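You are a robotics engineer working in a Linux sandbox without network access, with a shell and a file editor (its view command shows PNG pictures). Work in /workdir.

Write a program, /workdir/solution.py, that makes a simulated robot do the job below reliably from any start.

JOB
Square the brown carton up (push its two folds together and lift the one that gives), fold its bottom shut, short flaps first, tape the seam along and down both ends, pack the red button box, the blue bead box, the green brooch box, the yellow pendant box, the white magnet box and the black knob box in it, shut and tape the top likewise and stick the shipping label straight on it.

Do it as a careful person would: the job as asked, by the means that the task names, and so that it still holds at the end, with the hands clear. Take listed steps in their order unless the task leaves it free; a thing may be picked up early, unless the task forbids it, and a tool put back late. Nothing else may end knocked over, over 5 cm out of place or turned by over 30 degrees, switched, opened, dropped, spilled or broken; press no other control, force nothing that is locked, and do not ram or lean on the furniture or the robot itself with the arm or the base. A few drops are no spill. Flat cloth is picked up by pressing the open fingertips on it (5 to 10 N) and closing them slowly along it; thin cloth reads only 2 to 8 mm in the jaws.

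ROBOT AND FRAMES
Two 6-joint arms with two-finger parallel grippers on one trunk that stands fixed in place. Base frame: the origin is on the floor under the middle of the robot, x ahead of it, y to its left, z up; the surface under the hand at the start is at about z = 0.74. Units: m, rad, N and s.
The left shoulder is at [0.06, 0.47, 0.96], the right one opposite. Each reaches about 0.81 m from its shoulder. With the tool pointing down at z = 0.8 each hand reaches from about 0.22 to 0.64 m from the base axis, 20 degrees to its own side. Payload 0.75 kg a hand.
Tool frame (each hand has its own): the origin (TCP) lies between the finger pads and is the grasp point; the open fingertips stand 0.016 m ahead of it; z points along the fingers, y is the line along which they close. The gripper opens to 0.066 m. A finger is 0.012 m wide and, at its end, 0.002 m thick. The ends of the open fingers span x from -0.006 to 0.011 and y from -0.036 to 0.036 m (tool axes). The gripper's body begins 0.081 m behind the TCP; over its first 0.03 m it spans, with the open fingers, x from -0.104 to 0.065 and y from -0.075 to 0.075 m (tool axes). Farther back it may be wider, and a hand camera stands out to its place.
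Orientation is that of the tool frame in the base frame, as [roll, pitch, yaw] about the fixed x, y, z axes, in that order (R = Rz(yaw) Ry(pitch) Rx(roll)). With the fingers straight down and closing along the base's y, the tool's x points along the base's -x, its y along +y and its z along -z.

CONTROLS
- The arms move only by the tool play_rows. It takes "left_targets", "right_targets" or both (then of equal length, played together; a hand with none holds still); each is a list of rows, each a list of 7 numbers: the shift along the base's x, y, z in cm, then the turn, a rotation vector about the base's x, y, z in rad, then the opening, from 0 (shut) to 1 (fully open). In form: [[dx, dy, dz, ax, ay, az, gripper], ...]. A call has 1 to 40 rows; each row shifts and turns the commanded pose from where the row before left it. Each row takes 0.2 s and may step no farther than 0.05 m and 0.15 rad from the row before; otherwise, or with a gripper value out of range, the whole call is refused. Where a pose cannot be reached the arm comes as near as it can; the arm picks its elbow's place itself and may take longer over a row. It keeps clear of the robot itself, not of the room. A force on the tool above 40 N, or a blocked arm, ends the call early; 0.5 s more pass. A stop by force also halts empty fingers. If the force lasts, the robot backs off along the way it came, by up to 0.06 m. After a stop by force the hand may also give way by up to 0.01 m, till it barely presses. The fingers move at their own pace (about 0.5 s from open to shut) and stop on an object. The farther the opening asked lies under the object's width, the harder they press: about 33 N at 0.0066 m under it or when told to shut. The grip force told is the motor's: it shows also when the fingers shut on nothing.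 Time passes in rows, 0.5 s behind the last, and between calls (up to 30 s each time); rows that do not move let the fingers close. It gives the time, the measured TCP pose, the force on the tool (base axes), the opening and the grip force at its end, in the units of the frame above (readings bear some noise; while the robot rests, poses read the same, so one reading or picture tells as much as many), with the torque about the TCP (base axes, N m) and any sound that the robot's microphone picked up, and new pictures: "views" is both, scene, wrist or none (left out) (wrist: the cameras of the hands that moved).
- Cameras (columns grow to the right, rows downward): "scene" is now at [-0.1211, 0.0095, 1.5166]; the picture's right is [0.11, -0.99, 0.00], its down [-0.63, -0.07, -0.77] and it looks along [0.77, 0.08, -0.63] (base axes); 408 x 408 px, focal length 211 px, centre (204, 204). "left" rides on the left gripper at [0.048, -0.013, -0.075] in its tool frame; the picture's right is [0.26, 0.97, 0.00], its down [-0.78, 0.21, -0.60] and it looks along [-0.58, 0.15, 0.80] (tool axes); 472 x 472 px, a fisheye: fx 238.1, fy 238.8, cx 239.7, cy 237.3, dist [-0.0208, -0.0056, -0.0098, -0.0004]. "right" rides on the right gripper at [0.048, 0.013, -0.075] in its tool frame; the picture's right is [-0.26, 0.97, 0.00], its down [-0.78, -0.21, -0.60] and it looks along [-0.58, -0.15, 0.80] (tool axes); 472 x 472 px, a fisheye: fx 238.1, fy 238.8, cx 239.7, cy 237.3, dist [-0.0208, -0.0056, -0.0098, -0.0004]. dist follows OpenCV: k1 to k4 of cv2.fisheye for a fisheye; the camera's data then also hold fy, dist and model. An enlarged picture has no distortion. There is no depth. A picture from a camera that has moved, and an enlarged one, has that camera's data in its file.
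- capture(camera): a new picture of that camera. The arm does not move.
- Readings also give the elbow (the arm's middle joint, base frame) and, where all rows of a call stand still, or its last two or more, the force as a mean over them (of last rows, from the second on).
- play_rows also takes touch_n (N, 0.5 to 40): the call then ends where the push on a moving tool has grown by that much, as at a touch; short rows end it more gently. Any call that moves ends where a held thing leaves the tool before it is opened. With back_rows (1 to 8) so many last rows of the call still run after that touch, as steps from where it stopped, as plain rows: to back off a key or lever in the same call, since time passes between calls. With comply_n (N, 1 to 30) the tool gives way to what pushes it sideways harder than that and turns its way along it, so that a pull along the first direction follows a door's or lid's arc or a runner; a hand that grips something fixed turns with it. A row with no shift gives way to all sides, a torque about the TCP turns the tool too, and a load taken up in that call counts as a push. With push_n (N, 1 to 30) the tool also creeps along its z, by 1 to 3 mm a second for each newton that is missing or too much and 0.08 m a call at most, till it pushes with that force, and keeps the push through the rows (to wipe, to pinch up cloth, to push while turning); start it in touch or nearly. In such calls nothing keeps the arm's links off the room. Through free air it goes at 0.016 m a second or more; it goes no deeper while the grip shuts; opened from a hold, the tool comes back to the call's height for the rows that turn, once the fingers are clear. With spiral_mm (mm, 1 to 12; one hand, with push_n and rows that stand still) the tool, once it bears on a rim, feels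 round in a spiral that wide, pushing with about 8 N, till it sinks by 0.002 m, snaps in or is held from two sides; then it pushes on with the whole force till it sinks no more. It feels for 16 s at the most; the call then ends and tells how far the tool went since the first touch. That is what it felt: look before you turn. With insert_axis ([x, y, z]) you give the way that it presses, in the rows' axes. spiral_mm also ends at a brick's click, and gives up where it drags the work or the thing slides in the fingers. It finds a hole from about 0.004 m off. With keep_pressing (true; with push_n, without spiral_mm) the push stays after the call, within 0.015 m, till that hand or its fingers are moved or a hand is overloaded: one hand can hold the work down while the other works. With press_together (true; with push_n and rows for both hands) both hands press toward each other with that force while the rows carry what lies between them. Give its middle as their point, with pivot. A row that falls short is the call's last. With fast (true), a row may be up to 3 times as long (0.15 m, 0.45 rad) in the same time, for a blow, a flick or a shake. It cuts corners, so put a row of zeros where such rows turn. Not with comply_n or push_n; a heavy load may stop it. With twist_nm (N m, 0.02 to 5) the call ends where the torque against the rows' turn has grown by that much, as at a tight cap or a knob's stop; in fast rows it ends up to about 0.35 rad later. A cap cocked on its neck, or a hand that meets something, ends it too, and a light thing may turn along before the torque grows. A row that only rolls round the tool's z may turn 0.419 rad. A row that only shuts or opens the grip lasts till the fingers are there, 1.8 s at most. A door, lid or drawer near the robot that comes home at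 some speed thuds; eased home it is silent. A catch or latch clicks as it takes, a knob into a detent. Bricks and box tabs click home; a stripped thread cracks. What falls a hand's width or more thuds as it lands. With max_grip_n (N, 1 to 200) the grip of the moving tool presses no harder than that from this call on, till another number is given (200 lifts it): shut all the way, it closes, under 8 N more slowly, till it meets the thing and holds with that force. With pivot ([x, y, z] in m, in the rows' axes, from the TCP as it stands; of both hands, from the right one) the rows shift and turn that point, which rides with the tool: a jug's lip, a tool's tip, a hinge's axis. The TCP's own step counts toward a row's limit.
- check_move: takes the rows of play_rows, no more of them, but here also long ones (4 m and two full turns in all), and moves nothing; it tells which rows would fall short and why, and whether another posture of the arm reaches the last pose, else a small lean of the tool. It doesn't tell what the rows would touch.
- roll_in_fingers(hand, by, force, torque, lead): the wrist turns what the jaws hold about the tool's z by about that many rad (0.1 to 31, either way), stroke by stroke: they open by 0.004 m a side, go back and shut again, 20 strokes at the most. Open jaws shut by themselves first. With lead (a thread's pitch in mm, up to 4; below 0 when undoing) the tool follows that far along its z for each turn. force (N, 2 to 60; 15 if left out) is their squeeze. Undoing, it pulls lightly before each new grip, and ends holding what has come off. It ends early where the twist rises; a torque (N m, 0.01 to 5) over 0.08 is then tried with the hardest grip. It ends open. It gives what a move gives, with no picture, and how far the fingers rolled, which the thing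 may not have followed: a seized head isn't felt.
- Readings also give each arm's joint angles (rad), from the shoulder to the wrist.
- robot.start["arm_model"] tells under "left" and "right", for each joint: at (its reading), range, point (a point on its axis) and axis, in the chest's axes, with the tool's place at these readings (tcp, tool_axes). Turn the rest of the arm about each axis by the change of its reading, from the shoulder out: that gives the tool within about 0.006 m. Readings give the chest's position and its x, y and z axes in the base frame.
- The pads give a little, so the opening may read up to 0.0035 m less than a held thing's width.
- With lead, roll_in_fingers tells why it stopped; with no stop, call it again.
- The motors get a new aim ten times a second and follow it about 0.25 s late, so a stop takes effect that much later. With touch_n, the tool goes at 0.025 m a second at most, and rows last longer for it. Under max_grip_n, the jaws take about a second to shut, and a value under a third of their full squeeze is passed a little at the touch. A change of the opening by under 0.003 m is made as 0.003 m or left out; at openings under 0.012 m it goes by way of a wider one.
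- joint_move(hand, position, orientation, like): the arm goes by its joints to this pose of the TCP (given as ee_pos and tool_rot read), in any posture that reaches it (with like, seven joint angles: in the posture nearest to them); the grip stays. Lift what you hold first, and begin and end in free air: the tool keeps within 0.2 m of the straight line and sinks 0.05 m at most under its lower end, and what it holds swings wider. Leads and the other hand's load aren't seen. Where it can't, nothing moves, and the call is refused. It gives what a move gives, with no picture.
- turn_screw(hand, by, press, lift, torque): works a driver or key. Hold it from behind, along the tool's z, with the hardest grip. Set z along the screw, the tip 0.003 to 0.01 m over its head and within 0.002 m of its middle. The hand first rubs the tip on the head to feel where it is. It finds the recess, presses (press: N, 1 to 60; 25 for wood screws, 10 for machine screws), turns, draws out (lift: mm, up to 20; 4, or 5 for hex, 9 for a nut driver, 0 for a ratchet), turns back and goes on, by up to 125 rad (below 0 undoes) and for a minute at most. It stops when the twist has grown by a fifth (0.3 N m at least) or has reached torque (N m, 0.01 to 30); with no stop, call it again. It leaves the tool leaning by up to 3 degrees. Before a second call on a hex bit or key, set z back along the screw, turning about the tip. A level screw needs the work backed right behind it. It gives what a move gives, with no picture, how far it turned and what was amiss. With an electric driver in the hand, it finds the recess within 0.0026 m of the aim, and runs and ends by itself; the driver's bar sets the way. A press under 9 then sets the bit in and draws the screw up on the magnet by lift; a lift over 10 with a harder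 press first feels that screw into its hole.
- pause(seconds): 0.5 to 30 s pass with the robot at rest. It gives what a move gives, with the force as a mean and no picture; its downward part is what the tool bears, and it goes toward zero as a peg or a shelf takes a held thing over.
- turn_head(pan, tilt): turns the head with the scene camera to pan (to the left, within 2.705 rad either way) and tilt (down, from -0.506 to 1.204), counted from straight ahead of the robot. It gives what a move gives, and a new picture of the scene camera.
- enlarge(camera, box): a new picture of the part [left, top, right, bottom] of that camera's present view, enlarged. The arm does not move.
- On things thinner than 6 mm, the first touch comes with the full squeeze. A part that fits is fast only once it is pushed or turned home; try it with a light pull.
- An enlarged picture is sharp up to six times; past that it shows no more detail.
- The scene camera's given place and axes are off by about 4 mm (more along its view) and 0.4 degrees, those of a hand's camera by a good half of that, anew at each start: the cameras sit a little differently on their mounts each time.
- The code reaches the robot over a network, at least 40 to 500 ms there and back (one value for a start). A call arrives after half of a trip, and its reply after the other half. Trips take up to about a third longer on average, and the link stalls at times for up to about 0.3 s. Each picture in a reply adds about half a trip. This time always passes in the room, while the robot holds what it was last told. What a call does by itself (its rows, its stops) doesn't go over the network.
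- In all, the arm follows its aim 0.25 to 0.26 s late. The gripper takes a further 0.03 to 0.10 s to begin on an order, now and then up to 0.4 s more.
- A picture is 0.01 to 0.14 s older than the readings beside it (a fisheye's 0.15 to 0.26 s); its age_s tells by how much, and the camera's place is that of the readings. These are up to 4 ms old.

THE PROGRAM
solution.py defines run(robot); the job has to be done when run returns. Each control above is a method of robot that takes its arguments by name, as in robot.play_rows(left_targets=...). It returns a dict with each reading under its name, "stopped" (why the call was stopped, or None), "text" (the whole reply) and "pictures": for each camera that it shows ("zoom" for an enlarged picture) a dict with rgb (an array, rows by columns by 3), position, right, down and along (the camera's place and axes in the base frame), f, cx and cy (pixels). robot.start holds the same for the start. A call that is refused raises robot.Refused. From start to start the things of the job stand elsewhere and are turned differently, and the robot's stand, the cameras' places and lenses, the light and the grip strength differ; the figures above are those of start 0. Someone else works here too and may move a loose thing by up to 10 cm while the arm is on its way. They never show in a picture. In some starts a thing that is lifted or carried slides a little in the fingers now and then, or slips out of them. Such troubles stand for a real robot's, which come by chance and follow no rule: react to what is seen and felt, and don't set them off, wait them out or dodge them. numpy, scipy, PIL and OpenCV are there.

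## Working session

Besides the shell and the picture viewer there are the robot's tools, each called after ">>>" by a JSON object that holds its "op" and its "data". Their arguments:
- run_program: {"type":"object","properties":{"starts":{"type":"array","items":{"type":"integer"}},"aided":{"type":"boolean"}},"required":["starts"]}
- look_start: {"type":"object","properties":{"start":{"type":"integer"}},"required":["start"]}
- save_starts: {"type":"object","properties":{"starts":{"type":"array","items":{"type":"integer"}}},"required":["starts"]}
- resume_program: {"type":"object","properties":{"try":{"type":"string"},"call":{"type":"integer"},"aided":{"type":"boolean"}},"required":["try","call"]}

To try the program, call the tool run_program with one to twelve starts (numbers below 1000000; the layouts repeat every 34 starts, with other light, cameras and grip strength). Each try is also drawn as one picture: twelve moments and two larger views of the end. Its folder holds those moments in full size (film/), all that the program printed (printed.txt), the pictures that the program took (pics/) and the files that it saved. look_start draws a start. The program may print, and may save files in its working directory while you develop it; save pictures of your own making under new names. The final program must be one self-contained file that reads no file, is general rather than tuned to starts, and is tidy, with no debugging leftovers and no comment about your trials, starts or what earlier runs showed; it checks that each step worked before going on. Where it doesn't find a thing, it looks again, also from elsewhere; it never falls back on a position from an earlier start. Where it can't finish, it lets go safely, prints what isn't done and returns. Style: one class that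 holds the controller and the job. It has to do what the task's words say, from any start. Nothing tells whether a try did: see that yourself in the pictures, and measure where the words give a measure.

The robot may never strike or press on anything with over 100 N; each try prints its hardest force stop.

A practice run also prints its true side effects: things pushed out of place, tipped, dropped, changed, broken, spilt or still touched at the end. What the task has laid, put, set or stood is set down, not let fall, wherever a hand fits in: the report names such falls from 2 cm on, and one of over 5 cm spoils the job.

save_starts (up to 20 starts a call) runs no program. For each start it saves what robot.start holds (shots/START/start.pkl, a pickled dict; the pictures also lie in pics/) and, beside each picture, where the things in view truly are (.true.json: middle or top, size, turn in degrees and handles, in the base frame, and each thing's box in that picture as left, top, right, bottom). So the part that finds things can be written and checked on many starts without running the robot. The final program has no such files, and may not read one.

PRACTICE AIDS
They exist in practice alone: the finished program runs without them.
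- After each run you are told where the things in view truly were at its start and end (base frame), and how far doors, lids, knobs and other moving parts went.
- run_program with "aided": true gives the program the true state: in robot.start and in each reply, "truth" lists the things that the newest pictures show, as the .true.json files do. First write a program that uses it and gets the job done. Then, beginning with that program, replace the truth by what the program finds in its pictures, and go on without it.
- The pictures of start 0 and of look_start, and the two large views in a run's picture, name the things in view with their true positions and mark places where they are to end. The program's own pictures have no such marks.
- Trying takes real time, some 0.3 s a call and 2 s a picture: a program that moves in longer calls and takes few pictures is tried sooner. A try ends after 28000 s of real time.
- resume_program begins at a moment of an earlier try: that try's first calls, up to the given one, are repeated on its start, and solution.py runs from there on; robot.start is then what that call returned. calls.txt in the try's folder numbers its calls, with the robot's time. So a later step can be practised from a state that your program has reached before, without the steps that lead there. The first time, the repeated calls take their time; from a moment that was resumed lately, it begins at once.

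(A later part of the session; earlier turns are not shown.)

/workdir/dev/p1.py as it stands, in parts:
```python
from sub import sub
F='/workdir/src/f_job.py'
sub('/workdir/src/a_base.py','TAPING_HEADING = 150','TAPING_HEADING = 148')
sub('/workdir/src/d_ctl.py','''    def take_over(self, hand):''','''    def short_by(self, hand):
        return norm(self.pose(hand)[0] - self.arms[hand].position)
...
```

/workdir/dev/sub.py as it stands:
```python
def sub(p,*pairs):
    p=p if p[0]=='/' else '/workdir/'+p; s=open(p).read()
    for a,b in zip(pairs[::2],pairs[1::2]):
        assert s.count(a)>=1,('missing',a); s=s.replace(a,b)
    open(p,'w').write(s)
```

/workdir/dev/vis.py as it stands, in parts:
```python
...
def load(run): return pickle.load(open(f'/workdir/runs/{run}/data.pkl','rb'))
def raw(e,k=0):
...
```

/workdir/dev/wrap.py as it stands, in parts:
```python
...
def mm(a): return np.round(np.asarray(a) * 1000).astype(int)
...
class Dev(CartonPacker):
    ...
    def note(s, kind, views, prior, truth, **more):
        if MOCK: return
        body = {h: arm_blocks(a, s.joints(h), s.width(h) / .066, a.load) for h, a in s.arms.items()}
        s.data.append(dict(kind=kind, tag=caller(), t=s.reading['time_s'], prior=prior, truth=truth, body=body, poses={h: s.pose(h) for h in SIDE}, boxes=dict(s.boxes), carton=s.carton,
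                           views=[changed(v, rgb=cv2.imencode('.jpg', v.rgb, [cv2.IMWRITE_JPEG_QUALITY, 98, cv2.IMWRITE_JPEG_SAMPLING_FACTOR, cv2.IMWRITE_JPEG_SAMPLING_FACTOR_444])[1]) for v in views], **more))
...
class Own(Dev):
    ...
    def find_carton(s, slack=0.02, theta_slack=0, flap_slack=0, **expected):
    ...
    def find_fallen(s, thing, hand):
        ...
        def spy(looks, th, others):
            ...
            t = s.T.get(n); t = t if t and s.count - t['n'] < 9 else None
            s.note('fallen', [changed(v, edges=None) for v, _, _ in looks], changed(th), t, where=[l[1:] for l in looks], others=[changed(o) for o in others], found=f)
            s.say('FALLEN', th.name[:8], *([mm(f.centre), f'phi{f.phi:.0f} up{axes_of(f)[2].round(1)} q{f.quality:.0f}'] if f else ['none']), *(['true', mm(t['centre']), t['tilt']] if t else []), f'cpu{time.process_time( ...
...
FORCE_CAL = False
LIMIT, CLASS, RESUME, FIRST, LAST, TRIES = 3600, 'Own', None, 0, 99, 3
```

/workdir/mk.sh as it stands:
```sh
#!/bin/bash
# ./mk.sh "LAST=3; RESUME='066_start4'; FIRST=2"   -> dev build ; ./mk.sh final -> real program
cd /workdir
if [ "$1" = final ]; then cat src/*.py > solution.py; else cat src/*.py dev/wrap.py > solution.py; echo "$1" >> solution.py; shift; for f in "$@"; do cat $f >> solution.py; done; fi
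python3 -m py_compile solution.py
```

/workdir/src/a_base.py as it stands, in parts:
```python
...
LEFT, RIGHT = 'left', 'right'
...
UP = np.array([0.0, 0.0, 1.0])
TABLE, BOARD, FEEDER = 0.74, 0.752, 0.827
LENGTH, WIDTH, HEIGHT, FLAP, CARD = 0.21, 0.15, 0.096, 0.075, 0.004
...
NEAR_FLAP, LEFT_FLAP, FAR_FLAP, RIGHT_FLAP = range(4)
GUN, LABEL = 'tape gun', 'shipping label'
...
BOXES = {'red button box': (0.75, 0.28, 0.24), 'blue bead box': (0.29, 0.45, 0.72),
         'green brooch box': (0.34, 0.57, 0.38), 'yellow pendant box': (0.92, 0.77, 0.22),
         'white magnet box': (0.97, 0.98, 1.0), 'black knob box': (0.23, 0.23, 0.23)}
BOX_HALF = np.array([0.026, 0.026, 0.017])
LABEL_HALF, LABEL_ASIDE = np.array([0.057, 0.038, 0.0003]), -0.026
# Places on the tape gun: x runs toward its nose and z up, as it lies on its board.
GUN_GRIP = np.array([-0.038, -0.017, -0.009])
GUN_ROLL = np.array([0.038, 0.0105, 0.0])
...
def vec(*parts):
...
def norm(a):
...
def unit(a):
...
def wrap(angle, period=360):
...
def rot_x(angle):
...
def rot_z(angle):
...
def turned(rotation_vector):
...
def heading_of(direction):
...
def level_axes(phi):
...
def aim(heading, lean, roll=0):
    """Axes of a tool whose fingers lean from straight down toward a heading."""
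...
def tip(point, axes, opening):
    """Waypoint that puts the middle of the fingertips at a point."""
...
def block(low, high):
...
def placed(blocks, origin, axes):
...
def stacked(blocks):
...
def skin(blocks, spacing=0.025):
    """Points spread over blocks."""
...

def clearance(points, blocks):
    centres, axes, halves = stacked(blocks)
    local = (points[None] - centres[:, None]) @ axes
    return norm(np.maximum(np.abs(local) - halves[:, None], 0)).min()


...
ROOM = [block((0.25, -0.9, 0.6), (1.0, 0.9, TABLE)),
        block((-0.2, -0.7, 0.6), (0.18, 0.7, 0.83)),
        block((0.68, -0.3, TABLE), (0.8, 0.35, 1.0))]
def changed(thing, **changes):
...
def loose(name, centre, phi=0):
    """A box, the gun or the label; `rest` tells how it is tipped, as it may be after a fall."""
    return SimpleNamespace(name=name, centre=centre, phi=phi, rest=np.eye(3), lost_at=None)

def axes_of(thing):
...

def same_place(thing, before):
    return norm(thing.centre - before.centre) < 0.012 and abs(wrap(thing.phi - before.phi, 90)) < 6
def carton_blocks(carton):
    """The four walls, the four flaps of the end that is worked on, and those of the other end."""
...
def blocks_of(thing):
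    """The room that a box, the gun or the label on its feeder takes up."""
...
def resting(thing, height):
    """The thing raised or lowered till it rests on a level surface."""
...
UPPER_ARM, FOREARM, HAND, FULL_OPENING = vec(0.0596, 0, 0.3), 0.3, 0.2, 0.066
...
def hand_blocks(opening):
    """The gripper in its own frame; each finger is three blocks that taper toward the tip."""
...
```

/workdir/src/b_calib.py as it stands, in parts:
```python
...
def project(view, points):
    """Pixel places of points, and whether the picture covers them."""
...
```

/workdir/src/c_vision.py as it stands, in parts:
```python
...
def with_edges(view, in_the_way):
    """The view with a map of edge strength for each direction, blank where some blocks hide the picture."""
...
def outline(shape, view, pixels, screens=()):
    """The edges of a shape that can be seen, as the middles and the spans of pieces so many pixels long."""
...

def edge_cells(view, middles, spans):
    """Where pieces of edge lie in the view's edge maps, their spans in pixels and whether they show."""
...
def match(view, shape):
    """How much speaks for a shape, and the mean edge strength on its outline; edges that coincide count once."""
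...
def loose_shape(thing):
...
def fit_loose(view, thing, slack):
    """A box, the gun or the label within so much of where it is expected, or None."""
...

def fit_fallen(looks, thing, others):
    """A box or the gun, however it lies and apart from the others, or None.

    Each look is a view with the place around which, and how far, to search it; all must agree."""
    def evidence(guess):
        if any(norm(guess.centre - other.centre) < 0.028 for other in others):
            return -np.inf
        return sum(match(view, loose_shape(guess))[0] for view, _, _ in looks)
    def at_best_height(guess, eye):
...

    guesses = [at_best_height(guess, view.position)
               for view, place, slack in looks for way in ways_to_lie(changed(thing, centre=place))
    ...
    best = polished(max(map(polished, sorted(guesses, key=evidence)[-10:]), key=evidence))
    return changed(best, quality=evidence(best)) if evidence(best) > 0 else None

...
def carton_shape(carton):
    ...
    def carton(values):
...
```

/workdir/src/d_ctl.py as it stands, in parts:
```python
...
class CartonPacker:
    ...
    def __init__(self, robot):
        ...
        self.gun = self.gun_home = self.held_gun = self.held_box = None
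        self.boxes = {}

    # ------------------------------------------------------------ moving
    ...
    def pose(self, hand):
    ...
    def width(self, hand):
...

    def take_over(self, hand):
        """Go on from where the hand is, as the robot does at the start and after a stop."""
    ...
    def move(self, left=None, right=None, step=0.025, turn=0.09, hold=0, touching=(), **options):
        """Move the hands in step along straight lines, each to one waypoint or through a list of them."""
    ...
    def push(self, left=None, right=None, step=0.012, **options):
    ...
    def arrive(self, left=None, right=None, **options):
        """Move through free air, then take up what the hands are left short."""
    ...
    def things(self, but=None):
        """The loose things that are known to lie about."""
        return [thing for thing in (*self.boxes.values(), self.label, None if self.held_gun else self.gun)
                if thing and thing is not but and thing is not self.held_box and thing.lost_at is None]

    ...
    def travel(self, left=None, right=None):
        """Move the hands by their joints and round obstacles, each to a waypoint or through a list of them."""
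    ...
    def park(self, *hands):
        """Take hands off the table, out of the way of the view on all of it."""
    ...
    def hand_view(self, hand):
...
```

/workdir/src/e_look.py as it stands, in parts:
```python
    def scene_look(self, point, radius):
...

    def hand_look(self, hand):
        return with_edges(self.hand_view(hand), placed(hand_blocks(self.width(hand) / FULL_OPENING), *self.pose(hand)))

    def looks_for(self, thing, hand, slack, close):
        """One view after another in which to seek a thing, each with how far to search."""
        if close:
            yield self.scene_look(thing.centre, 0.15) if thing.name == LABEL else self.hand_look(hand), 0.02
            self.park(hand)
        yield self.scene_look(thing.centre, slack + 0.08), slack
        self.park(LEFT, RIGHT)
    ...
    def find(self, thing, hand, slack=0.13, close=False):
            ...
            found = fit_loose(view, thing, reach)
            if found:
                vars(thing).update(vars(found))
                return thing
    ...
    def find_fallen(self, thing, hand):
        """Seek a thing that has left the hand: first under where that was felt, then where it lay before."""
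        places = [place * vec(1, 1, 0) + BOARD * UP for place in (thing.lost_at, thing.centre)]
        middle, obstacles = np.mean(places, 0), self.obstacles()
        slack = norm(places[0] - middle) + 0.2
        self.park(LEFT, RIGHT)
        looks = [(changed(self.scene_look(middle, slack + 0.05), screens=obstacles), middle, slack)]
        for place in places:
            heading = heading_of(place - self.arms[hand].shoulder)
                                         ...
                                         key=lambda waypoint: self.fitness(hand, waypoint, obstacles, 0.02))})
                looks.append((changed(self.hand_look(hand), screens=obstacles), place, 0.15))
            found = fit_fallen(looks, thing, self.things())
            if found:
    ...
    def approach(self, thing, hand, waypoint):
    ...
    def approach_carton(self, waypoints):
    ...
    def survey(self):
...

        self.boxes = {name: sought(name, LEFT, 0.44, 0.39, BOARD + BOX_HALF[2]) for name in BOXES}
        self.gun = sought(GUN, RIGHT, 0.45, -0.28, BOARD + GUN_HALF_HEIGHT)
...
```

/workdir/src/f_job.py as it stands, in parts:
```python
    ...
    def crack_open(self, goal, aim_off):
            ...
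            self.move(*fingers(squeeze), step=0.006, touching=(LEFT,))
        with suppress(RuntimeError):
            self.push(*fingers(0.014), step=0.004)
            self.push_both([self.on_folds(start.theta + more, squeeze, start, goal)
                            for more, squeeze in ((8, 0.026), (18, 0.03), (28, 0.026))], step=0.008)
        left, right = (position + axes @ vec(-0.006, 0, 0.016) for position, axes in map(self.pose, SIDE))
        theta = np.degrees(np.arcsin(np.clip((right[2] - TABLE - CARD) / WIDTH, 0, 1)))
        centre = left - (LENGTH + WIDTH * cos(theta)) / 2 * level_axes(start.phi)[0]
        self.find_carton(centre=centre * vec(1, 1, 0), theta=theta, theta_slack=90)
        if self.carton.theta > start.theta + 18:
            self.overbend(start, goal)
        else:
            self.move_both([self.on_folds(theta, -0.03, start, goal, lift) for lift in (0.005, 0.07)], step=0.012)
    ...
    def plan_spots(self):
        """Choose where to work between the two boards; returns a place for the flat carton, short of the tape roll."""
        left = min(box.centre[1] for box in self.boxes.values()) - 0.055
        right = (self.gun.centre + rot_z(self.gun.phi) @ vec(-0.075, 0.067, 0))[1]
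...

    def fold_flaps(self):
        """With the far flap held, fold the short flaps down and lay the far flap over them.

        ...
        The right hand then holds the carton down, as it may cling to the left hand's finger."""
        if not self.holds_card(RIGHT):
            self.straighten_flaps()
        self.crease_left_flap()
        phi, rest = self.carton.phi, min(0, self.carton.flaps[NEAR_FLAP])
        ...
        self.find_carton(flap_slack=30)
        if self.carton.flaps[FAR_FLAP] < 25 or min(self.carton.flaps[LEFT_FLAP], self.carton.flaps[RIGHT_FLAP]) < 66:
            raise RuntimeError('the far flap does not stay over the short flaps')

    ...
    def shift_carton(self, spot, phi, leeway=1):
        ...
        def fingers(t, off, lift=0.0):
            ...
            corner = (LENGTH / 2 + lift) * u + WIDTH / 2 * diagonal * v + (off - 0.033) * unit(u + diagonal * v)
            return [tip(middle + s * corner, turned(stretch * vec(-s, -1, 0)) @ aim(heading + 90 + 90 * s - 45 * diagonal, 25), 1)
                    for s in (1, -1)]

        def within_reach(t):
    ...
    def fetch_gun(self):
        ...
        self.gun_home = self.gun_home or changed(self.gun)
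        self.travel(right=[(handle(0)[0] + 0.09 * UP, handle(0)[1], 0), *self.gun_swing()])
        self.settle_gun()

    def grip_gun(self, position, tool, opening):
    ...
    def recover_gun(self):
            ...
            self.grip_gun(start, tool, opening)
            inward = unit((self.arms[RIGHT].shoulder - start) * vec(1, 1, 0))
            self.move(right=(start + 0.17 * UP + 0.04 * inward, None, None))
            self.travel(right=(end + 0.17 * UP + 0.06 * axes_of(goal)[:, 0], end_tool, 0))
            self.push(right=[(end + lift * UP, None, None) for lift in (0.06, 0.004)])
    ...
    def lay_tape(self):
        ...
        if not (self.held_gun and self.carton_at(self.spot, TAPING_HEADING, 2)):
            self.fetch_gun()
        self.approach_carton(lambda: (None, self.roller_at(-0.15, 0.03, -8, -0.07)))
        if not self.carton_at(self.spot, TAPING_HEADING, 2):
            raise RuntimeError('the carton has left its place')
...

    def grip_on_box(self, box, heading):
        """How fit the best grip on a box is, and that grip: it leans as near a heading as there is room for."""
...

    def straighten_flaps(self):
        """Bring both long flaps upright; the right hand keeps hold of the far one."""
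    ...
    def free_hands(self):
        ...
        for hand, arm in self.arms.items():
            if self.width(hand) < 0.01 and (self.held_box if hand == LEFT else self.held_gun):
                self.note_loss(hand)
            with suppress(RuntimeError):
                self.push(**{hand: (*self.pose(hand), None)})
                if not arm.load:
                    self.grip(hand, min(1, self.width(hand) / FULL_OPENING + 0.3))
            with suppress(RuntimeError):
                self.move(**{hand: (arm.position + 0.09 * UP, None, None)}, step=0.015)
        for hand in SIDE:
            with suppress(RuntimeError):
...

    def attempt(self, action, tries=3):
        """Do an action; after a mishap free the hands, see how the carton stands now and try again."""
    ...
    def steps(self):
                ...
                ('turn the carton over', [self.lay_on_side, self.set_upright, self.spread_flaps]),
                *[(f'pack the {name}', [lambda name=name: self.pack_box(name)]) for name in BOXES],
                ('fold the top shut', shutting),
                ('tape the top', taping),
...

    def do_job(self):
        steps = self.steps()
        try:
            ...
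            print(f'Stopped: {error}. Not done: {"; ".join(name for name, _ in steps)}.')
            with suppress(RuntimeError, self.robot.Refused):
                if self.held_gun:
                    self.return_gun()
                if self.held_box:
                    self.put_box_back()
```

```bash
cd /workdir && cp -r src /tmp/src_086 && cat > dev/p3.py <<'E'
from sub import sub
import re
sub('src/a_base.py',
"BOX_HALF = np.array([0.026, 0.026, 0.017])\n",
"""BOX_HALF = np.array([0.026, 0.026, 0.017])
# The places in the carton as (column, row), in the order in which they are filled.
SLOTS, COLUMN, ROW = [(column, row) for row in (1, -1) for column in (1, -1, 0)], 0.056, 0.036
""",
"def same_place(",
'''def placed_thing(thing, origin, phi):
    return changed(thing, centre=origin + rot_z(phi) @ thing.centre, phi=thing.phi + phi)


def same_place(''')
sub('src/c_vision.py',
'''def fit_fallen(looks, thing, others):
    """A box or the gun, however it lies and apart from the others, or None.
''','''def fit_fallen(looks, thing, obstacles):
    """A box or the gun, however it lies among some blocks, or None.
''',
'''        if any(norm(guess.centre - other.centre) < 0.028 for other in others):
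''','''        if clearance(guess.centre[None], obstacles) < 0.009:
''')
sub('src/d_ctl.py',
"        self.boxes = {}\n","        self.boxes, self.packed = [], []\n",
'''        """The loose things that are known to lie about."""
        return [thing for thing in (*self.boxes.values(), self.label, None if self.held_gun else self.gun)
''','''        """The loose things that are known to lie about; the packed boxes go with the carton."""
        packed = [placed_thing(box, self.carton.centre, self.carton.phi) for box in self.packed]
        return [thing for thing in (*packed, *self.boxes, self.label, None if self.held_gun else self.gun)
''')
sub('src/e_look.py',
'''        return with_edges(self.hand_view(hand), placed(hand_blocks(self.width(hand) / FULL_OPENING), *self.pose(hand)))
''','''        view = with_edges(self.hand_view(hand), placed(hand_blocks(self.width(hand) / FULL_OPENING), *self.pose(hand)))
        return changed(view, screens=screens)
''',
"    def hand_look(self, hand):","    def hand_look(self, hand, screens=()):",
'''        if close:
            yield self.scene_look(thing.centre, 0.15) if thing.name == LABEL else self.hand_look(hand), 0.02
''','''        if close:
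            yield (self.scene_look(thing.centre, 0.15) if thing.name == LABEL
                   else self.hand_look(hand, carton_blocks(self.carton))), 0.02
''',
'''        """Seek a thing that has left the hand: first under where that was felt, then where it lay before."""
        places = [place * vec(1, 1, 0) + BOARD * UP for place in (thing.lost_at, thing.centre)]
        middle, obstacles = np.mean(places, 0), self.obstacles()
        slack = norm(places[0] - middle) + 0.2
        self.park(LEFT, RIGHT)
        looks = [(changed(self.scene_look(middle, slack + 0.05), screens=obstacles), middle, slack)]
''','''        """Seek a thing that has got away: under where that was felt, where it lay before and by the carton.

        It may have knocked the boxes on the board about, so those are looked up first."""
        places = [place * vec(1, 1, 0) + BOARD * UP for place in (thing.lost_at, thing.centre, self.carton.centre)]
        middle, slack = (places[0] + places[1]) / 2, norm(places[0] - places[1]) / 2 + 0.2
        self.park(LEFT, RIGHT)
        for box in (box for box in self.boxes if box.lost_at is None):
            vars(box).update(vars(fit_loose(self.scene_look(box.centre, 0.2), box, 0.11) or box))
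        obstacles = self.obstacles()
        looks = [(changed(self.scene_look(middle, slack + 0.05), screens=obstacles), middle, slack)]
''',
"looks.append((changed(self.hand_look(hand), screens=obstacles), place, 0.15))","looks.append((self.hand_look(hand, obstacles), place, 0.15))",
"fit_fallen(looks, thing, self.things())","fit_fallen(looks, thing, obstacles)",
"        self.boxes = {name: sought(name, LEFT, 0.44, 0.39, BOARD + BOX_HALF[2]) for name in BOXES}",
"        self.boxes = [sought(name, LEFT, 0.44, 0.39, BOARD + BOX_HALF[2]) for name in BOXES]")
p='/workdir/src/f_job.py'; s=open(p).read()
a,b=s.index("    def grip_on_box("),s.index("    def straighten_flaps(")
s=s[:a]+'''    def way_to_box(self, box, heading):
        """Waypoints down to a grip on a box that leans as near a heading as there is room for, or None."""
        headings = sorted((abs(wrap(heading_of(side) - heading - 90)) + 200 * abs(side[2]), heading_of(side) - 90)
                          for side in (*axes_of(box).T, *-axes_of(box).T) if abs(side[2]) < 0.6)
        obstacles, best, best_fitness = self.obstacles(but=box), None, 0
        for slant, (lean, aside), (_, toward) in product(
                (0, 0.5, 1), ((20, 0), (5, 0), (40, 0), (20, 20), (20, -20)), headings):
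            tool = aim(toward, lean) @ rot_x(aside)
            out = unit((1 - slant) * UP - slant * tool[:, 2])
            way = [(box.centre + 0.011 * UP + distance * out, tool, 1) for distance in (0.12, 0.07, 0.035, 0.015, 0)]
            fitness = min(self.fitness(LEFT, waypoint, obstacles) for waypoint in way)
            if fitness == 1:
                return way
            if fitness > best_fitness:
                best, best_fitness = way, fitness
        return best

    def pick_box(self, box, heading):
        def way():
            if not (waypoints := self.way_to_box(box, heading)):
                raise RuntimeError(f'the hand cannot get at the {box.name}')
            return waypoints

        box.lost_at = box.centre
        self.approach(box, LEFT, lambda: way()[1])
        high, _, near, _, grip = way()
        self.arrive(left=near)
        self.move(left=grip, step=0.006)
        self.grip(LEFT, 0, force=15)
        self.check_held(box)
        position, tool = self.pose(LEFT)
        box.lost_at, box.home = None, box.home or (position, tool)
        self.held_box, self.arms[LEFT].load = box, placed(blocks_of(box), -position @ tool, tool.T)
        self.move(left=(high[0], None, None))
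        self.check_held(box)

    def check_held(self, box):
        if not 0.028 < self.width(LEFT) < 0.058:
            raise RuntimeError(f'the {box.name} is not in the hand')

    def let_go_of_box(self, opening):
        self.held_box, self.arms[LEFT].load = None, []
        self.grip(LEFT, opening)

    def put_box_back(self):
        position, tool = self.held_box.home
        self.travel(left=(position + 0.07 * UP, tool, None))
        self.push(left=(position + 0.004 * UP, None, None))
        self.held_box.lost_at = position
        self.let_go_of_box(1)
        self.move(left=(position + 0.1 * UP, None, None))

    def in_carton(self, box):
        """The box as the carton's frame has it, or None if it lies outside."""
        box = placed_thing(box, -self.carton.centre @ rot_z(self.carton.phi), -self.carton.phi)
        return box if (np.abs(box.centre[:2]) < (LENGTH / 2, WIDTH / 2)).all() else None

    def note_packed(self, box):
        self.packed.append(self.in_carton(box))
        self.boxes = [other for other in self.boxes if other.name != box.name]

    def filling(self, slot):
        """How high a place in the carton is filled; of two places as high, the more evenly filled is less."""
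        points = skin(sum(map(blocks_of, self.packed), [block(-UP, -UP)]), 0.006)
        heights = points[(np.abs(points[:, :2] - slot * vec(COLUMN, -ROW)) < 0.024).all(1), 2]
        return round((max(heights, default=TABLE) - TABLE) / 0.02), -len(heights)

    def retake_box(self, box, heading):
        """Take up a box that has slipped into the carton; if the hand cannot, the box stays there."""
        try:
            self.pick_box(box, heading)
        except RuntimeError:
            self.free_hands()
            self.find_carton()
        if not self.held_box:
            self.find_fallen(box, LEFT)
            if self.in_carton(box):
                print(f'The {box.name} slipped into the carton and lies there as it fell.')
                self.note_packed(box)

    def fetch_box(self, heading):
        """Take the first box that the hand can get at; the carton is slid aside if it leaves no room."""
        for box in (box for box in self.boxes if box.lost_at is not None):
            self.find_fallen(box, LEFT)
            if self.in_carton(box):
                return self.retake_box(box, heading)
        self.shift_carton(self.packing_spot, 90, 2.5)
        if not any(self.way_to_box(box, heading) for box in self.boxes):
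            self.shift_carton(vec(self.packing_spot[0], *self.spot[1:]), 90)
        self.pick_box(next((box for box in self.boxes if self.way_to_box(box, heading)), self.boxes[0]), heading)

    def stow_box(self, column, row):
        """Set the held box down in the carton; in the end places it leans so that the hand clears the short flap."""
        def slot(rise, high=False):
            u, v = level_axes(self.carton.phi)
            leaning = turned(np.radians((11 if high else 22) * column) * v)
            tool = aim(self.carton.phi - 180 + 90 * row, 5 if high and row < 0 else 20)
            place = (self.carton.centre + COLUMN * column * u + (ROW - 0.003 * (rise > 0)) * row * v
                     + (TABLE + 0.038 + 0.0077 * abs(column)) * UP)
            return place + rise * (UP - 0.16 * column * u), leaning @ tool, None

        self.approach_carton(lambda: (slot(0.175, high=True), None))
        self.arrive(left=slot(0.08))
        for rise in (0.03, 0.015, 0):
            self.push(left=slot(rise))
            if self.pose(LEFT)[0][2] > slot(rise)[0][2] + 0.012:
                break
        self.check_held(self.held_box)
        floor = TABLE + 2 * CARD + self.pose(LEFT)[0][2] - slot(0)[0][2]
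        self.note_packed(resting(loose(self.held_box.name, slot(0)[0], self.carton.phi), floor))
        self.let_go_of_box(0.88)
        self.move(left=[slot(0.06), slot(0.175, high=True)], step=0.02)

    def pack_box(self):
        waiting, (column, row) = len(self.boxes), min(SLOTS, key=self.filling)
        for _ in range(4):
            if len(self.boxes) < max(waiting, 1):
                return
            if not self.held_box:
                self.fetch_box(45 * row - 45)
            if self.held_box and self.carton_at(self.packing_spot, 90, 2.5):
                self.stow_box(column, row)
            elif self.held_box:
                self.put_box_back()
        raise RuntimeError('a box does not get into the carton')

'''+s[b:]
open(p,'w').write(s)
sub('src/a_base.py',"rest=np.eye(3), lost_at=None)","rest=np.eye(3), home=None, lost_at=None)")
sub('src/f_job.py',
"for box in self.boxes.values())","for box in self.boxes)",
'''        if not self.holds_card(RIGHT):
            self.straighten_flaps()
''','''        if self.short_flaps_held():
            return
        if not self.holds_card(RIGHT):
            self.straighten_flaps()
''',
'''        if self.carton.flaps[FAR_FLAP] < 25 or min(self.carton.flaps[LEFT_FLAP], self.carton.flaps[RIGHT_FLAP]) < 66:
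''','''        if not self.short_flaps_held():
''',
'''    def fold_flaps(self):
''','''    def short_flaps_held(self):
        """Judged by three angles together, as the far flap then points at the camera and shades the others."""
        return sum(self.carton.flaps[flap] for flap in (LEFT_FLAP, FAR_FLAP, RIGHT_FLAP)) > 170

    def fold_flaps(self):
''',
'''            return [tip(middle + s * corner, turned(stretch * vec(-s, -1, 0)) @ aim(heading + 90 + 90 * s - 45 * diagonal, 25), 1)
                    for s in (1, -1)]
''','''            lean = np.interp(min(self.carton.flaps), (-30, -10), (45, 25))
            return [tip(middle + s * corner,
                        turned(stretch * vec(-s, -1, 0)) @ aim(heading + 90 + 90 * s - 45 * diagonal, lean), 1)
                    for s in (1, -1)]
''',
'''*self.gun_swing()])
        self.settle_gun()
''','''*self.gun_swing()])
''',
'''            self.fetch_gun()
        self.approach_carton(''','''            self.fetch_gun()
        self.settle_gun()
        self.approach_carton(''',
'''            if self.width(hand) < 0.01 and (self.held_box if hand == LEFT else self.held_gun):
                self.note_loss(hand)
            with suppress(RuntimeError):
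                self.push(**{hand: (*self.pose(hand), None)})
                if not arm.load:
                    self.grip(hand, min(1, self.width(hand) / FULL_OPENING + 0.3))
            with suppress(RuntimeError):
                self.move(**{hand: (arm.position + 0.09 * UP, None, None)}, step=0.015)
''','''            with suppress(RuntimeError):
                self.push(**{hand: (*self.pose(hand), None)})
            if self.width(hand) < 0.015 and (self.held_box if hand == LEFT else self.held_gun):
                self.note_loss(hand)
            with suppress(RuntimeError):
                if not arm.load:
                    self.grip(hand, min(1, self.width(hand) / FULL_OPENING + 0.3))
            for shift in (0.09 * UP, 0.08 * arm.laden * self.inward(hand)):
                with suppress(RuntimeError):
                    self.move(**{hand: (arm.position + shift, None, None)}, step=0.015)
''',
'''            inward = unit((self.arms[RIGHT].shoulder - start) * vec(1, 1, 0))
            self.move(right=(start + 0.17 * UP + 0.04 * inward, None, None))
''','''            self.move(right=(start + 0.17 * UP + 0.04 * self.inward(RIGHT), None, None))
''',
"tries=3):","tries=4):",
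"                *[(f'pack the {name}', [lambda name=name: self.pack_box(name)]) for name in BOXES],\n",
"                ('pack all the boxes', [self.pack_box] * len(BOXES)),\n",
'''            with suppress(RuntimeError, self.robot.Refused):
                if self.held_gun:
                    self.return_gun()
                if self.held_box:
                    self.put_box_back()
''','''            with suppress(RuntimeError, self.robot.Refused):
                self.attempt(self.put_things_back)
''',
'''    def do_job(self):
''','''    def put_things_back(self):
        if self.held_gun:
            self.return_gun()
        if self.held_box:
            self.put_box_back()

    def do_job(self):
''')
sub('src/d_ctl.py',"    def take_over(self, hand):",'''    def inward(self, hand):
        return unit((self.arms[hand].shoulder - self.pose(hand)[0]) * vec(1, 1, 0))

    def take_over(self, hand):''')
sub('dev/wrap.py',"boxes=dict(s.boxes)","boxes=[changed(b) for b in s.things()]","others=[changed(o) for o in others]","others=others","0, 99, 3","0, 99, 4")
E
cd dev && python3 p3.py && cd .. && ./mk.sh "LAST=99" && cat dev/mock2.py
```

```text
"""dry run: python3 dev/mock2.py START...  (perfect tracking; warns of near collisions, singular wrists, long reach)"""
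import sys,os,io,contextlib,pickle,json,numpy as np
from scipy.spatial.transform import Rotation as Rot
os.makedirs(f'/tmp/mock{os.getpid()}',exist_ok=True); os.chdir(f'/tmp/mock{os.getpid()}')
sys.path.insert(0,'/workdir'); import solution as S
from solution import *
class Robot:
    class Refused(Exception): pass
    def __init__(s,start):
        st=pickle.load(open(f'/workdir/shots/{start}/start.pkl','rb')); s.pics=st['pictures']
        s.truth=[t for c in ('scene','left','right') for t in json.load(open(f'/workdir/shots/{start}/pics/000_{c}.true.json'))['things']]
        s.q={h:np.array(st[h+'_joint angles'])[[0,1,3,4,5,6]] for h in SIDE}; s.w={h:.066 for h in SIDE}; s.t=0; s.n=0; s.pic=0
        s.arm={h:SimpleNamespace(side=k,shoulder=vec(.06,.47*k,.96)) for h,k in SIDE.items()}; s.start=s.reply()
        t=[t for t in s.truth if 'inside' in t['name']][0]; u,v=level_axes(t['yaw']+180)
        s.start['carton']=SimpleNamespace(stance=LYING,centre=vec(*t['top'][:2],0)+.042*v-.075*u,phi=t['yaw']+180,theta=2,flaps=[0]*4)
    def reply(s):
        s.n+=1; r={'stopped':None,'text':'heard: rip','time_s':s.t,'truth':s.truth,'pictures':{**s.pics,'zoom':s.pics['scene']}}
        for h in SIDE:
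            p,R=forward(s.arm[h],s.q[h]); r.update({h+'_ee_pos':p,h+'_tool_rot':Rot.from_matrix(R).as_euler('xyz'),h+'_ft_force':np.zeros(3),h+'_grip_width':s.w[h],h+'_grasp_force':0.,h+'_joint angles':np.insert(s.q[h],2,0)})
        return r
    def __getattr__(s,n):
        s.pic+=n in('enlarge','capture'); return lambda **k: s.reply()
W={}
def warn(kind,tag,val,start):
    k=(tag,kind); W.setdefault(k,{}); W[k][start]=min(val,W[k].get(start,9))
S.fit_loose=lambda *a:None; S.TRIES=1
class Mocked(Dev):
    def find_carton(s,slack=0,theta_slack=0,flap_slack=0,**e): s.carton=changed(s.carton,**e); R.pic+=1
    def seek_carton(s,*g): s.carton=R.start['carton']
    def find(s,t,*a,**k):
        s.scene_view(t.centre,.2); n='red tape gun' if t.name==GUN else t.name
        if n in s.T: f=s.true_thing(n,90 if n in BOXES else 180)
        else: f=s.true_thing(LABEL,180); f.centre=f.centre+rot_z(f.phi)@vec(.004,.146,-.046)
        vars(t).update(vars(f)); return t
    def find_held_gun(s):
        s.sagged = not getattr(s, 'sagged', 0) and 'settle' in caller(); s.note_held_gun(changed(s.held_gun, axes=rot_y(-47 if s.sagged else -GUN_LEAN[s.carton.stance]) @ np.diag([1., -1, -1])))
    def tape_is_on(s): return True
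    def free_hands(s): pass
    def label_on_top(s): s.step_aside(LEFT,RIGHT); return SimpleNamespace(centre=s.on_top(0,-.026,0),phi=s.carton.phi)
    def calibrate(s):
        S.adjust_errors=lambda *a:(np.zeros(36),np.full(16,99)); super().calibrate()
    def play(s,paths,touching=(),**k):
        tag=S.caller(); n=max(map(len,paths.values())); things=s.obstacles(); nc=len(things)
        c=s.carton; s.carton=None; things=s.obstacles(); s.carton=c
        for i in range(n):
            for h,p in paths.items():
                q,g=p[i]; step=np.abs(q-R.q[h]).max(); R.q[h]=q; R.w[h]=g*.066 if g else .051 if 'box' in tag else .022 if 'gun' in tag or h==RIGHT and s.held_gun else .003 if 'pinch' in tag or R.w[h]==.003 else 0
                if q[4]<.25: warn('q5 '+h,tag,q[4],START)
                if step>.7: warn('-jstep '+h,tag,-step,START)
                m=np.minimum(q-JOINT_LOW,JOINT_HIGH-q)
                if m.min()<.08: warn(f'limit{m.argmin()} '+h,tag,m.min(),START)
                d=norm(linkage(s.arms[h],q)[3]-s.arms[h].shoulder)
                r=norm((linkage(s.arms[h],q)[3]-s.arms[h].shoulder)[:2])
                if s.arms[h].laden and r>.525: warn('-laden r',tag,-r,START)
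                if d>.582: warn('-reach '+h,tag,-d,START)
            if i%2 and i<n-1: continue
            B={h:arm_blocks(s.arms[h],R.q[h],R.w[h]/.066,s.arms[h].load) for h in SIDE}
            g=clearance(skin(B[LEFT]),B[RIGHT])
            if g<.015: warn('arms',tag,g,START)
            for h in paths:
                body=skin(B[h][:5]+B[h][-1:]); g=clearance(body,things)
                if g<.012: warn('things '+h,tag,g,START)
                if c and 'travel' in tag or 'aside' in tag or 'approach' in tag:
                    g=clearance(skin(B[h]),s.obstacles())
                    if g<.01: warn('travel '+h,tag,g,START)
        R.t+=.6+.2*n; CartonPacker.play(s,paths,touching,**k)
exec(os.environ.get('SET',''),vars(S))
S.Mocked=Mocked; S.CLASS='Mocked'
for START in sys.argv[1:]:
    R=Robot(START)
    with contextlib.redirect_stdout(io.StringIO()): run(R)
    print(START,round(R.t),'s',R.n,'calls',R.pic,'pics',end='; ')
print()
for k,v in W.items(): print(*k,' '.join(f'{a}:{b:.3f}' for a,b in sorted(v.items(),key=lambda x:x[1])[:5]),f'({len(v)})')
```

```bash
cd /workdir && cat > dev/p4.py <<'E'
from sub import sub
sub('src/f_job.py',"if fitness == 1:","if fitness > 0.7:",
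'''        points = skin(sum(map(blocks_of, self.packed), [block(-UP, -UP)]), 0.006)
        heights = points[(np.abs(points[:, :2] - slot * vec(COLUMN, -ROW)) < 0.024).all(1), 2]
''','''        heights = [z for box in self.packed for x, y, z in skin(blocks_of(box), 0.006)
                   if max(abs(x - COLUMN * slot[0]), abs(y + ROW * slot[1])) < 0.024]
''')
E
cd dev && python3 p4.py && cd .. && ./mk.sh "LAST=99" && (timeout 550 python3 dev/mock2.py 19 0 > /tmp/m1 2>&1 & timeout 550 python3 dev/mock2.py 18 3 > /tmp/m2 2>&1; wait; cat /tmp/m1 /tmp/m2)
```

```text
FAILED 12 AttributeError("'NoneType' object has no attribute 'centre'") ['pack_box:1765', 'stow_box:1754', 'let_go_of_box:1686', 'grip:855', 'push:839', 'move:836', 'play:44', 'obstacles:870', 'things:865']
FAILED 12 AttributeError("'NoneType' object has no attribute 'centre'") ['pack_box:1765', 'stow_box:1754', 'let_go_of_box:1686', 'grip:855', 'push:839', 'move:836', 'play:44', 'obstacles:870', 'things:865']
19 331 s 188 calls 55 pics; 0 329 s 188 calls 55 pics; 
park:941/wait_at -reach right 19:-0.596 0:-0.589 (2)
slide_flat:1128/approach_carton -reach right 19:-0.583 (1)
settle_gun:1491/push arms 19:0.000 0:0.000 (2)
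settle_gun:1492/move arms 19:0.000 0:0.000 (2)
lay_tape:1566/roll q5 right 19:0.168 0:0.189 (2)
lay_tape:1567/move q5 right 19:0.227 0:0.248 (2)
hold_top:1530/push arms 19:0.012 0:0.012 (2)
FAILED 12 AttributeError("'NoneType' object has no attribute 'centre'") ['pack_box:1765', 'stow_box:1754', 'let_go_of_box:1686', 'grip:855', 'push:839', 'move:836', 'play:44', 'obstacles:870', 'things:865']
FAILED 12 AttributeError("'NoneType' object has no attribute 'centre'") ['pack_box:1765', 'stow_box:1754', 'let_go_of_box:1686', 'grip:855', 'push:839', 'move:836', 'play:44', 'obstacles:870', 'things:865']
18 333 s 189 calls 55 pics; 3 332 s 188 calls 55 pics; 
grip_gun:1423/arrive q5 right 18:0.131 3:0.244 (2)
grip_gun:1424/grip q5 right 18:0.131 3:0.244 (2)
fetch_gun:1419/travel q5 right 18:0.241 (1)
settle_gun:1491/push arms 18:0.000 3:0.000 (2)
settle_gun:1492/move arms 18:0.000 3:0.000 (2)
lay_tape:1566/roll q5 right 3:0.161 18:0.162 (2)
lay_tape:1567/move q5 right 3:0.218 18:0.219 (2)
hold_top:1530/push arms 18:0.012 3:0.012 (2)
return_gun:1509/travel q5 right 18:0.110 (1)
return_gun:1510/push q5 right 18:0.137 (1)
return_gun:1513/withdraw q5 right 18:0.089 (1)
return_gun:1513/withdraw -jstep right 18:-0.732 (1)
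slide_flat:1130/push_both things right 3:0.002 (1)
```

```bash
cd /workdir && python3 - <<'E'
import sys; sys.path.insert(0,'dev')
from sub import sub
sub('dev/mock2.py',"c=s.carton; s.carton=None; things=s.obstacles(); s.carton=c","c=s.carton; things=sum(map(blocks_of,s.things()),ROOM)")
E
cat > dev/t3.py <<'E'
from vis import *
for f in sorted(glob.glob('/workdir/runs/086*/data.pkl')):
    for e in pickle.load(open(f,'rb')):
        if e['kind']!='fallen': continue
        sv=with_edges(raw(e,0),[]); others=[]
        for o in e['others']:
            o=changed(o,home=None)
            if o.name in BOXES and o.centre[1]>e['carton'].centre[1]+.105:
                n=fit_loose(sv,o,.11)
                if not n: print('   not refound',o.name)
                elif norm(n.centre-o.centre)>.006: print('   moved',o.name,S.mm(n.centre-o.centre))
                o=n or o
            others.append(o)
        obs=sum(map(blocks_of,others),ROOM+carton_blocks(e['carton']))
        looks=[]
        for j,w in enumerate(e['where']):
            v=raw(e,j); c=v.clear; v=with_edges(v,[]); looks.append((changed(v,edges=v.edges*c,clear=c,screens=obs),*w))
        g=fit_fallen(looks,e['prior'],obs); t=e['truth']
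        tb=[(np.array(t['centre']),np.eye(3),vec(.03,.03,.03))]
        n=fit_fallen([(changed(v,screens=obs+tb),a,b) for v,a,b in looks],e['prior'],obs+tb)
        print(f.split('/')[3],e['prior'].name[:5],'true',S.mm(t['centre']),t['tilt'],g and (S.mm(g.centre-t['centre']),round(np.degrees(np.arccos(axes_of(g)[2,2]))),round(g.quality)),'| false',n and (S.mm(n.centre),round(n.quality)),flush=True)
E
(timeout 550 python3 dev/mock2.py 19 0 18 > /tmp/m1 2>&1 & cd dev; timeout 550 python3 t3.py; wait; cat /tmp/m1)
```

```text
086_start2 red b true [356 286 787] 36 (array([ 5, -9, -4]), 16, 22) | false (array([368, 230, 766]), 10)
   moved yellow pendant box [  7 -12   0]
086_start2 blue  true [333  48 763] 176 (array([ 76, 171,  32]), 171, 23) | false (array([409, 219, 795]), 23)
086_start3 red b true [390  98 764] 0 (array([ 1, -3,  2]), 3, 43) | false (array([428, 227, 796]), 24)
   not refound yellow pendant box
086_start3 green true [368 340 769] 0 (array([ 4, -4,  0]), 0, 66) | false (array([388, 145, 791]), 21)
086_start3 white true [378  66 806] 90 (array([ 1, -3, -1]), 88, 45) | false (array([401, 156, 791]), 18)
086_start3 black true [333  86 761] 0 (array([ 1, -1,  2]), 5, 31) | false (array([313,  49, 811]), 18)
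086_start47 red b true [482 336 757] 0 (array([-4,  3,  1]), 0, 50) | false (array([387, 298, 795]), 17)
   not refound green brooch box
086_start47 blue  true [384 351 801] 19 (array([-3,  1, -2]), 17, 50) | false (array([373, 217, 761]), 4)
086_start47 white true [325   1 778] 54 (array([-50, 285,  18]), 8, 12) | false (array([275, 286, 796]), 12)
086_start48 blue  true [393  14 764] 0 (array([2, 1, 2]), 3, 48) | false (array([382, 240, 801]), 14)
086_start7 green true [397  48 761] 0 (array([ 3, -1,  1]), 3, 29) | false (array([484, 309, 803]), 14)
086_start7 white true [511 323 769] 0 (array([ 4, -2,  2]), 178, 65) | false (array([641, 441, 775]), 4)
086_start7 black true [478 187 769] 0 (array([ 3, -1,  1]), 2, 45) | false (array([670,   4, 779]), 21)
19 704 s 366 calls 82 pics; 0 704 s 366 calls 82 pics; 18 718 s 368 calls 82 pics; 
park:941/wait_at -reach right 19:-0.596 0:-0.589 (2)
slide_flat:1128/approach_carton -reach right 19:-0.583 (1)
settle_gun:1491/push arms 19:0.000 0:0.000 18:0.000 (3)
settle_gun:1492/move arms 19:0.000 0:0.000 18:0.000 (3)
lay_tape:1566/roll q5 right 18:0.118 19:0.125 0:0.148 (3)
lay_tape:1567/move q5 right 18:0.171 19:0.180 0:0.204 (3)
hold_top:1530/push arms 19:0.012 0:0.012 18:0.012 (3)
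grip_gun:1423/arrive things right 19:0.011 18:0.011 0:0.011 (3)
grip_gun:1424/grip things right 19:0.011 0:0.011 18:0.011 (3)
lay_tape:1573/arrive -laden r 0:-0.541 19:-0.525 (2)
return_gun:1513/withdraw things right 19:0.006 0:0.006 18:0.006 (3)
lay_tape:1567/move -laden r 0:-0.527 (1)
lay_tape:1574/roll -laden r 0:-0.538 (1)
lay_tape:1577/move -laden r 0:-0.527 (1)
grip_gun:1423/arrive q5 right 18:0.131 (1)
grip_gun:1424/grip q5 right 18:0.131 (1)
fetch_gun:1419/travel q5 right 18:0.090 (1)
return_gun:1509/travel q5 right 18:0.110 (1)
return_gun:1510/push q5 right 18:0.137 (1)
return_gun:1513/withdraw q5 right 18:0.089 (1)
return_gun:1513/withdraw -jstep right 18:-0.732 (1)
pick_box:1668/approach -reach left 18:-0.597 (1)
stow_box:1745/approach_carton -reach left 18:-0.585 (1)
stow_box:1746/arrive -reach left 18:-0.585 (1)
stow_box:1748/push -reach left 18:-0.583 (1)
fetch_gun:1416/approach q5 right 18:0.105 (1)
grip_gun:1422/arrive q5 right 18:0.134 (1)
shift_carton:1367/approach_carton q5 right 18:0.194 (1)
```

```bash
cd /workdir && cat > dev/p5.py <<'E'
from sub import sub
sub('src/c_vision.py','def edge_cells(','''def behind(view, shapes):
    """The view with known shapes as screens, and blank along the edges that they account for."""
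    clear, screens = view.clear.copy(), [part for blocks, _ in shapes for part in blocks]
    for shape in shapes:
        pixels, inside = project(view, outline(shape, view, 3, screens)[0])
        for pixel in pixels[inside].round().astype(int).tolist():
            cv2.circle(clear, pixel, 4, 0, -1)
    return changed(view, edges=view.edges * clear, clear=clear, screens=screens)


def edge_cells(''')
sub('dev/t3.py',"looks.append((changed(v,edges=v.edges*c,clear=c,screens=obs),*w))","looks.append((behind(changed(v,edges=v.edges*c,clear=c),[carton_shape(e['carton']),*map(loose_shape,others)]),*w))",
"changed(v,screens=obs+tb)","changed(v,screens=v.screens+tb)")
E
cd dev && python3 p5.py && cd .. && ./mk.sh "LAST=99" && cd dev && timeout 550 python3 t3.py
```

```text
086_start2 red b true [356 286 787] 36 (array([  4,  -7, -11]), 176, 7) | false (array([583, 427, 778]), 4)
   moved yellow pendant box [  7 -12   0]
086_start2 blue  true [333  48 763] 176 (array([ 6, -2,  0]), 180, 16) | false (array([407, 121, 791]), 6)
086_start3 red b true [390  98 764] 0 (array([ 2, -3,  5]), 5, 33) | false (array([668, 198, 793]), 8)
   not refound yellow pendant box
086_start3 green true [368 340 769] 0 (array([ 4, -4,  0]), 0, 66) | false (array([375, 141, 807]), 13)
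086_start3 white true [378  66 806] 90 (array([ 0, -1,  3]), 90, 22) | false (array([664, 195, 798]), 6)
086_start3 black true [333  86 761] 0 (array([54, 55, 45]), 90, 11) | false (array([387, 141, 806]), 11)
086_start47 red b true [482 336 757] 0 (array([-4,  2,  2]), 2, 50) | false (array([653, 120, 802]), 14)
   not refound green brooch box
086_start47 blue  true [384 351 801] 19 (array([-1, -2, -1]), 15, 21) | false (array([584, 458, 751]), 8)
086_start47 white true [325   1 778] 54 (array([300, -92, -22]), 2, 10) | false (array([625, -91, 756]), 10)
086_start48 blue  true [393  14 764] 0 (array([3, 0, 2]), 0, 40) | false (array([408, -77, 755]), 4)
086_start7 green true [397  48 761] 0 (array([ 5, -2, -5]), 177, 15) | false (array([664, -21, 797]), 11)
086_start7 white true [511 323 769] 0 (array([ 4, -2,  2]), 178, 65) | false (array([639, 451, 757]), 5)
086_start7 black true [478 187 769] 0 (array([ 5, -2, -1]), 8, 40) | false (array([665,   4, 764]), 8)
```

```bash
cd /workdir && python3 - <<'E'
import sys; sys.path.insert(0,'dev')
from sub import sub
sub('src/c_vision.py',"cv2.circle(clear, pixel, 4, 0, -1)","cv2.circle(clear, pixel, 2, 0, -1)","outline(shape, view, 3, screens)","outline(shape, view, 2, screens)")
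E
./mk.sh "LAST=99" && cd dev && timeout 550 python3 t3.py
```

```text
086_start2 red b true [356 286 787] 36 (array([  5, -13,  -5]), 5, 10) | false (array([374, 144, 773]), 12)
   moved yellow pendant box [  7 -12   0]
086_start2 blue  true [333  48 763] 176 (array([ 4, -1,  2]), 180, 16) | false (array([412, 124, 791]), 5)
086_start3 red b true [390  98 764] 0 (array([ 1, -2,  5]), 2, 37) | false (array([668, 198, 793]), 8)
   not refound yellow pendant box
086_start3 green true [368 340 769] 0 (array([ 4, -4,  0]), 0, 66) | false (array([386, 144, 791]), 16)
086_start3 white true [378  66 806] 90 (array([ 1, -1,  3]), 90, 27) | false (array([396, 145, 791]), 7)
086_start3 black true [333  86 761] 0 (array([ 3, -2,  2]), 7, 17) | false (array([314,  33, 791]), 9)
086_start47 red b true [482 336 757] 0 (array([-4,  3,  1]), 0, 50) | false (array([658, 120, 799]), 15)
   not refound green brooch box
086_start47 blue  true [384 351 801] 19 (array([-5, -3,  5]), 0, 20) | false (array([584, 458, 751]), 8)
086_start47 white true [325   1 778] 54 (array([295, -93, -19]), 11, 9) | false (array([620, -92, 759]), 9)
086_start48 blue  true [393  14 764] 0 (array([2, 0, 2]), 0, 43) | false (array([826, 348, 762]), 3)
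086_start7 green true [397  48 761] 0 (array([ 3,  0, -2]), 5, 21) | false (array([670,   6, 757]), 11)
086_start7 white true [511 323 769] 0 (array([ 4, -2,  2]), 178, 65) | false (array([639, 451, 757]), 5)
086_start7 black true [478 187 769] 0 (array([ 5, -2, -1]), 8, 41) | false (array([665,   4, 764]), 8)
```

```bash
cd /workdir && cat > dev/p6.py <<'E'
from sub import sub
sub('src/a_base.py','''def clearance(points, blocks):
    centres, axes, halves = stacked(blocks)
    local = (points[None] - centres[:, None]) @ axes
    return norm(np.maximum(np.abs(local) - halves[:, None], 0)).min()
''','''def distances(points, blocks):
    centres, axes, halves = stacked(blocks)
    local = (points[None] - centres[:, None]) @ axes
    return norm(np.maximum(np.abs(local) - halves[:, None], 0)).min(0)


def clearance(points, blocks):
    return distances(points, blocks).min()
''')
sub('src/c_vision.py','''        if clearance(guess.centre[None], obstacles) < 0.009:
            return -np.inf
        return sum(match(view, loose_shape(guess))[0] for view, _, _ in looks)
''','''        buried = np.mean(distances(guess.centre + core @ axes_of(guess).T, obstacles) < 0.002)
        astray = max(0, min(norm(guess.centre - place) for _, place, _ in looks) - 0.15)
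        return sum(match(view, loose_shape(guess))[0] for view, _, _ in looks) - 100 * (buried + astray)
''','''    guesses = [at_best_height(''','''    core = skin([(centre, axes, half - 0.009) for centre, axes, half in blocks_of(loose(thing.name, 0 * UP))], 0.012)
    guesses = [at_best_height(''',
"    return changed(best, quality=evidence(best)) if evidence(best) > 0 else None","    return changed(best, quality=evidence(best))",
"A box or the gun, however it lies among some blocks, or None.","The likeliest way for a box or the gun to lie among some blocks, with the `quality` of that fit.")
sub('src/e_look.py',
'''    def hand_look(self, hand, screens=()):
        view = with_edges(self.hand_view(hand), placed(hand_blocks(self.width(hand) / FULL_OPENING), *self.pose(hand)))
        return changed(view, screens=screens)
''','''    def hand_look(self, hand):
        return with_edges(self.hand_view(hand), placed(hand_blocks(self.width(hand) / FULL_OPENING), *self.pose(hand)))
''',
"self.hand_look(hand, carton_blocks(self.carton))","behind(self.hand_look(hand), [carton_shape(self.carton)])",
"under where that was felt, where it lay before and by the carton.","under where that was felt, by the carton and where it lay before.",
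"(thing.lost_at, thing.centre, self.carton.centre)","(thing.lost_at, self.carton.centre, thing.centre)",
"(places[0] + places[1]) / 2, norm(places[0] - places[1]) / 2","(places[0] + places[2]) / 2, norm(places[0] - places[2]) / 2",
'''        obstacles = self.obstacles()
        looks = [(changed(self.scene_look(middle, slack + 0.05), screens=obstacles), middle, slack)]
        for place in places:
''','''        obstacles, known = self.obstacles(), [carton_shape(self.carton), *map(loose_shape, self.things())]
        looks = [(behind(self.scene_look(middle, slack + 0.05), known), middle, slack)]
        for place, enough in zip(places, (30, 20, 8)):
''',
"self.hand_look(hand, obstacles)","behind(self.hand_look(hand), known)",
'''            if found:
                return vars(thing).update(vars(found), lost_at=None)''','''            if found.quality > enough:
                return vars(thing).update(vars(found), lost_at=None)''')
E
cd dev && python3 p6.py && cd .. && ./mk.sh "LAST=99" && cd dev && timeout 570 python3 t3.py
```

```text
086_start2 red b true [356 286 787] 36 (array([  5, -13,  -5]), 5, 10) | false (array([483, 158, 770]), -3)
   moved yellow pendant box [  7 -12   0]
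086_start2 blue  true [333  48 763] 176 (array([ 4, -1,  2]), 180, 16) | false (array([243, 198, 767]), 4)
086_start3 red b true [390  98 764] 0 (array([ 1, -2,  5]), 2, 37) | false (array([482, 154, 764]), 2)
   not refound yellow pendant box
086_start3 green true [368 340 769] 0 (array([ 4, -4,  0]), 0, 66) | false (array([382, 142, 802]), 11)
086_start3 white true [378  66 806] 90 (array([ 1, -1,  3]), 90, 27) | false (array([396, 162, 816]), 8)
086_start3 black true [333  86 761] 0 (array([ 3, -2,  2]), 7, 17) | false (array([338, 144, 792]), 11)
086_start47 red b true [482 336 757] 0 (array([-4,  3,  1]), 0, 50) | false (array([609, 422, 799]), -3)
   not refound green brooch box
086_start47 blue  true [384 351 801] 19 (array([-1, -2,  0]), 14, 24) | false (array([373, 216, 762]), -2)
086_start47 white true [325   1 778] 54 (array([ 47, 144,  10]), 90, 3) | false (array([372, 145, 788]), 3)
086_start48 blue  true [393  14 764] 0 (array([2, 0, 2]), 0, 43) | false (array([502, -93, 785]), -1)
086_start7 green true [397  48 761] 0 (array([ 3, -1,  1]), 2, 19) | false (array([406, 113, 793]), 5)
086_start7 white true [511 323 769] 0 (array([ 4, -2,  2]), 178, 65) | false (array([638, 450, 758]), 2)
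086_start7 black true [478 187 769] 0 (array([ 5, -2, -1]), 8, 41) | false (array([343, 113, 794]), 4)
```

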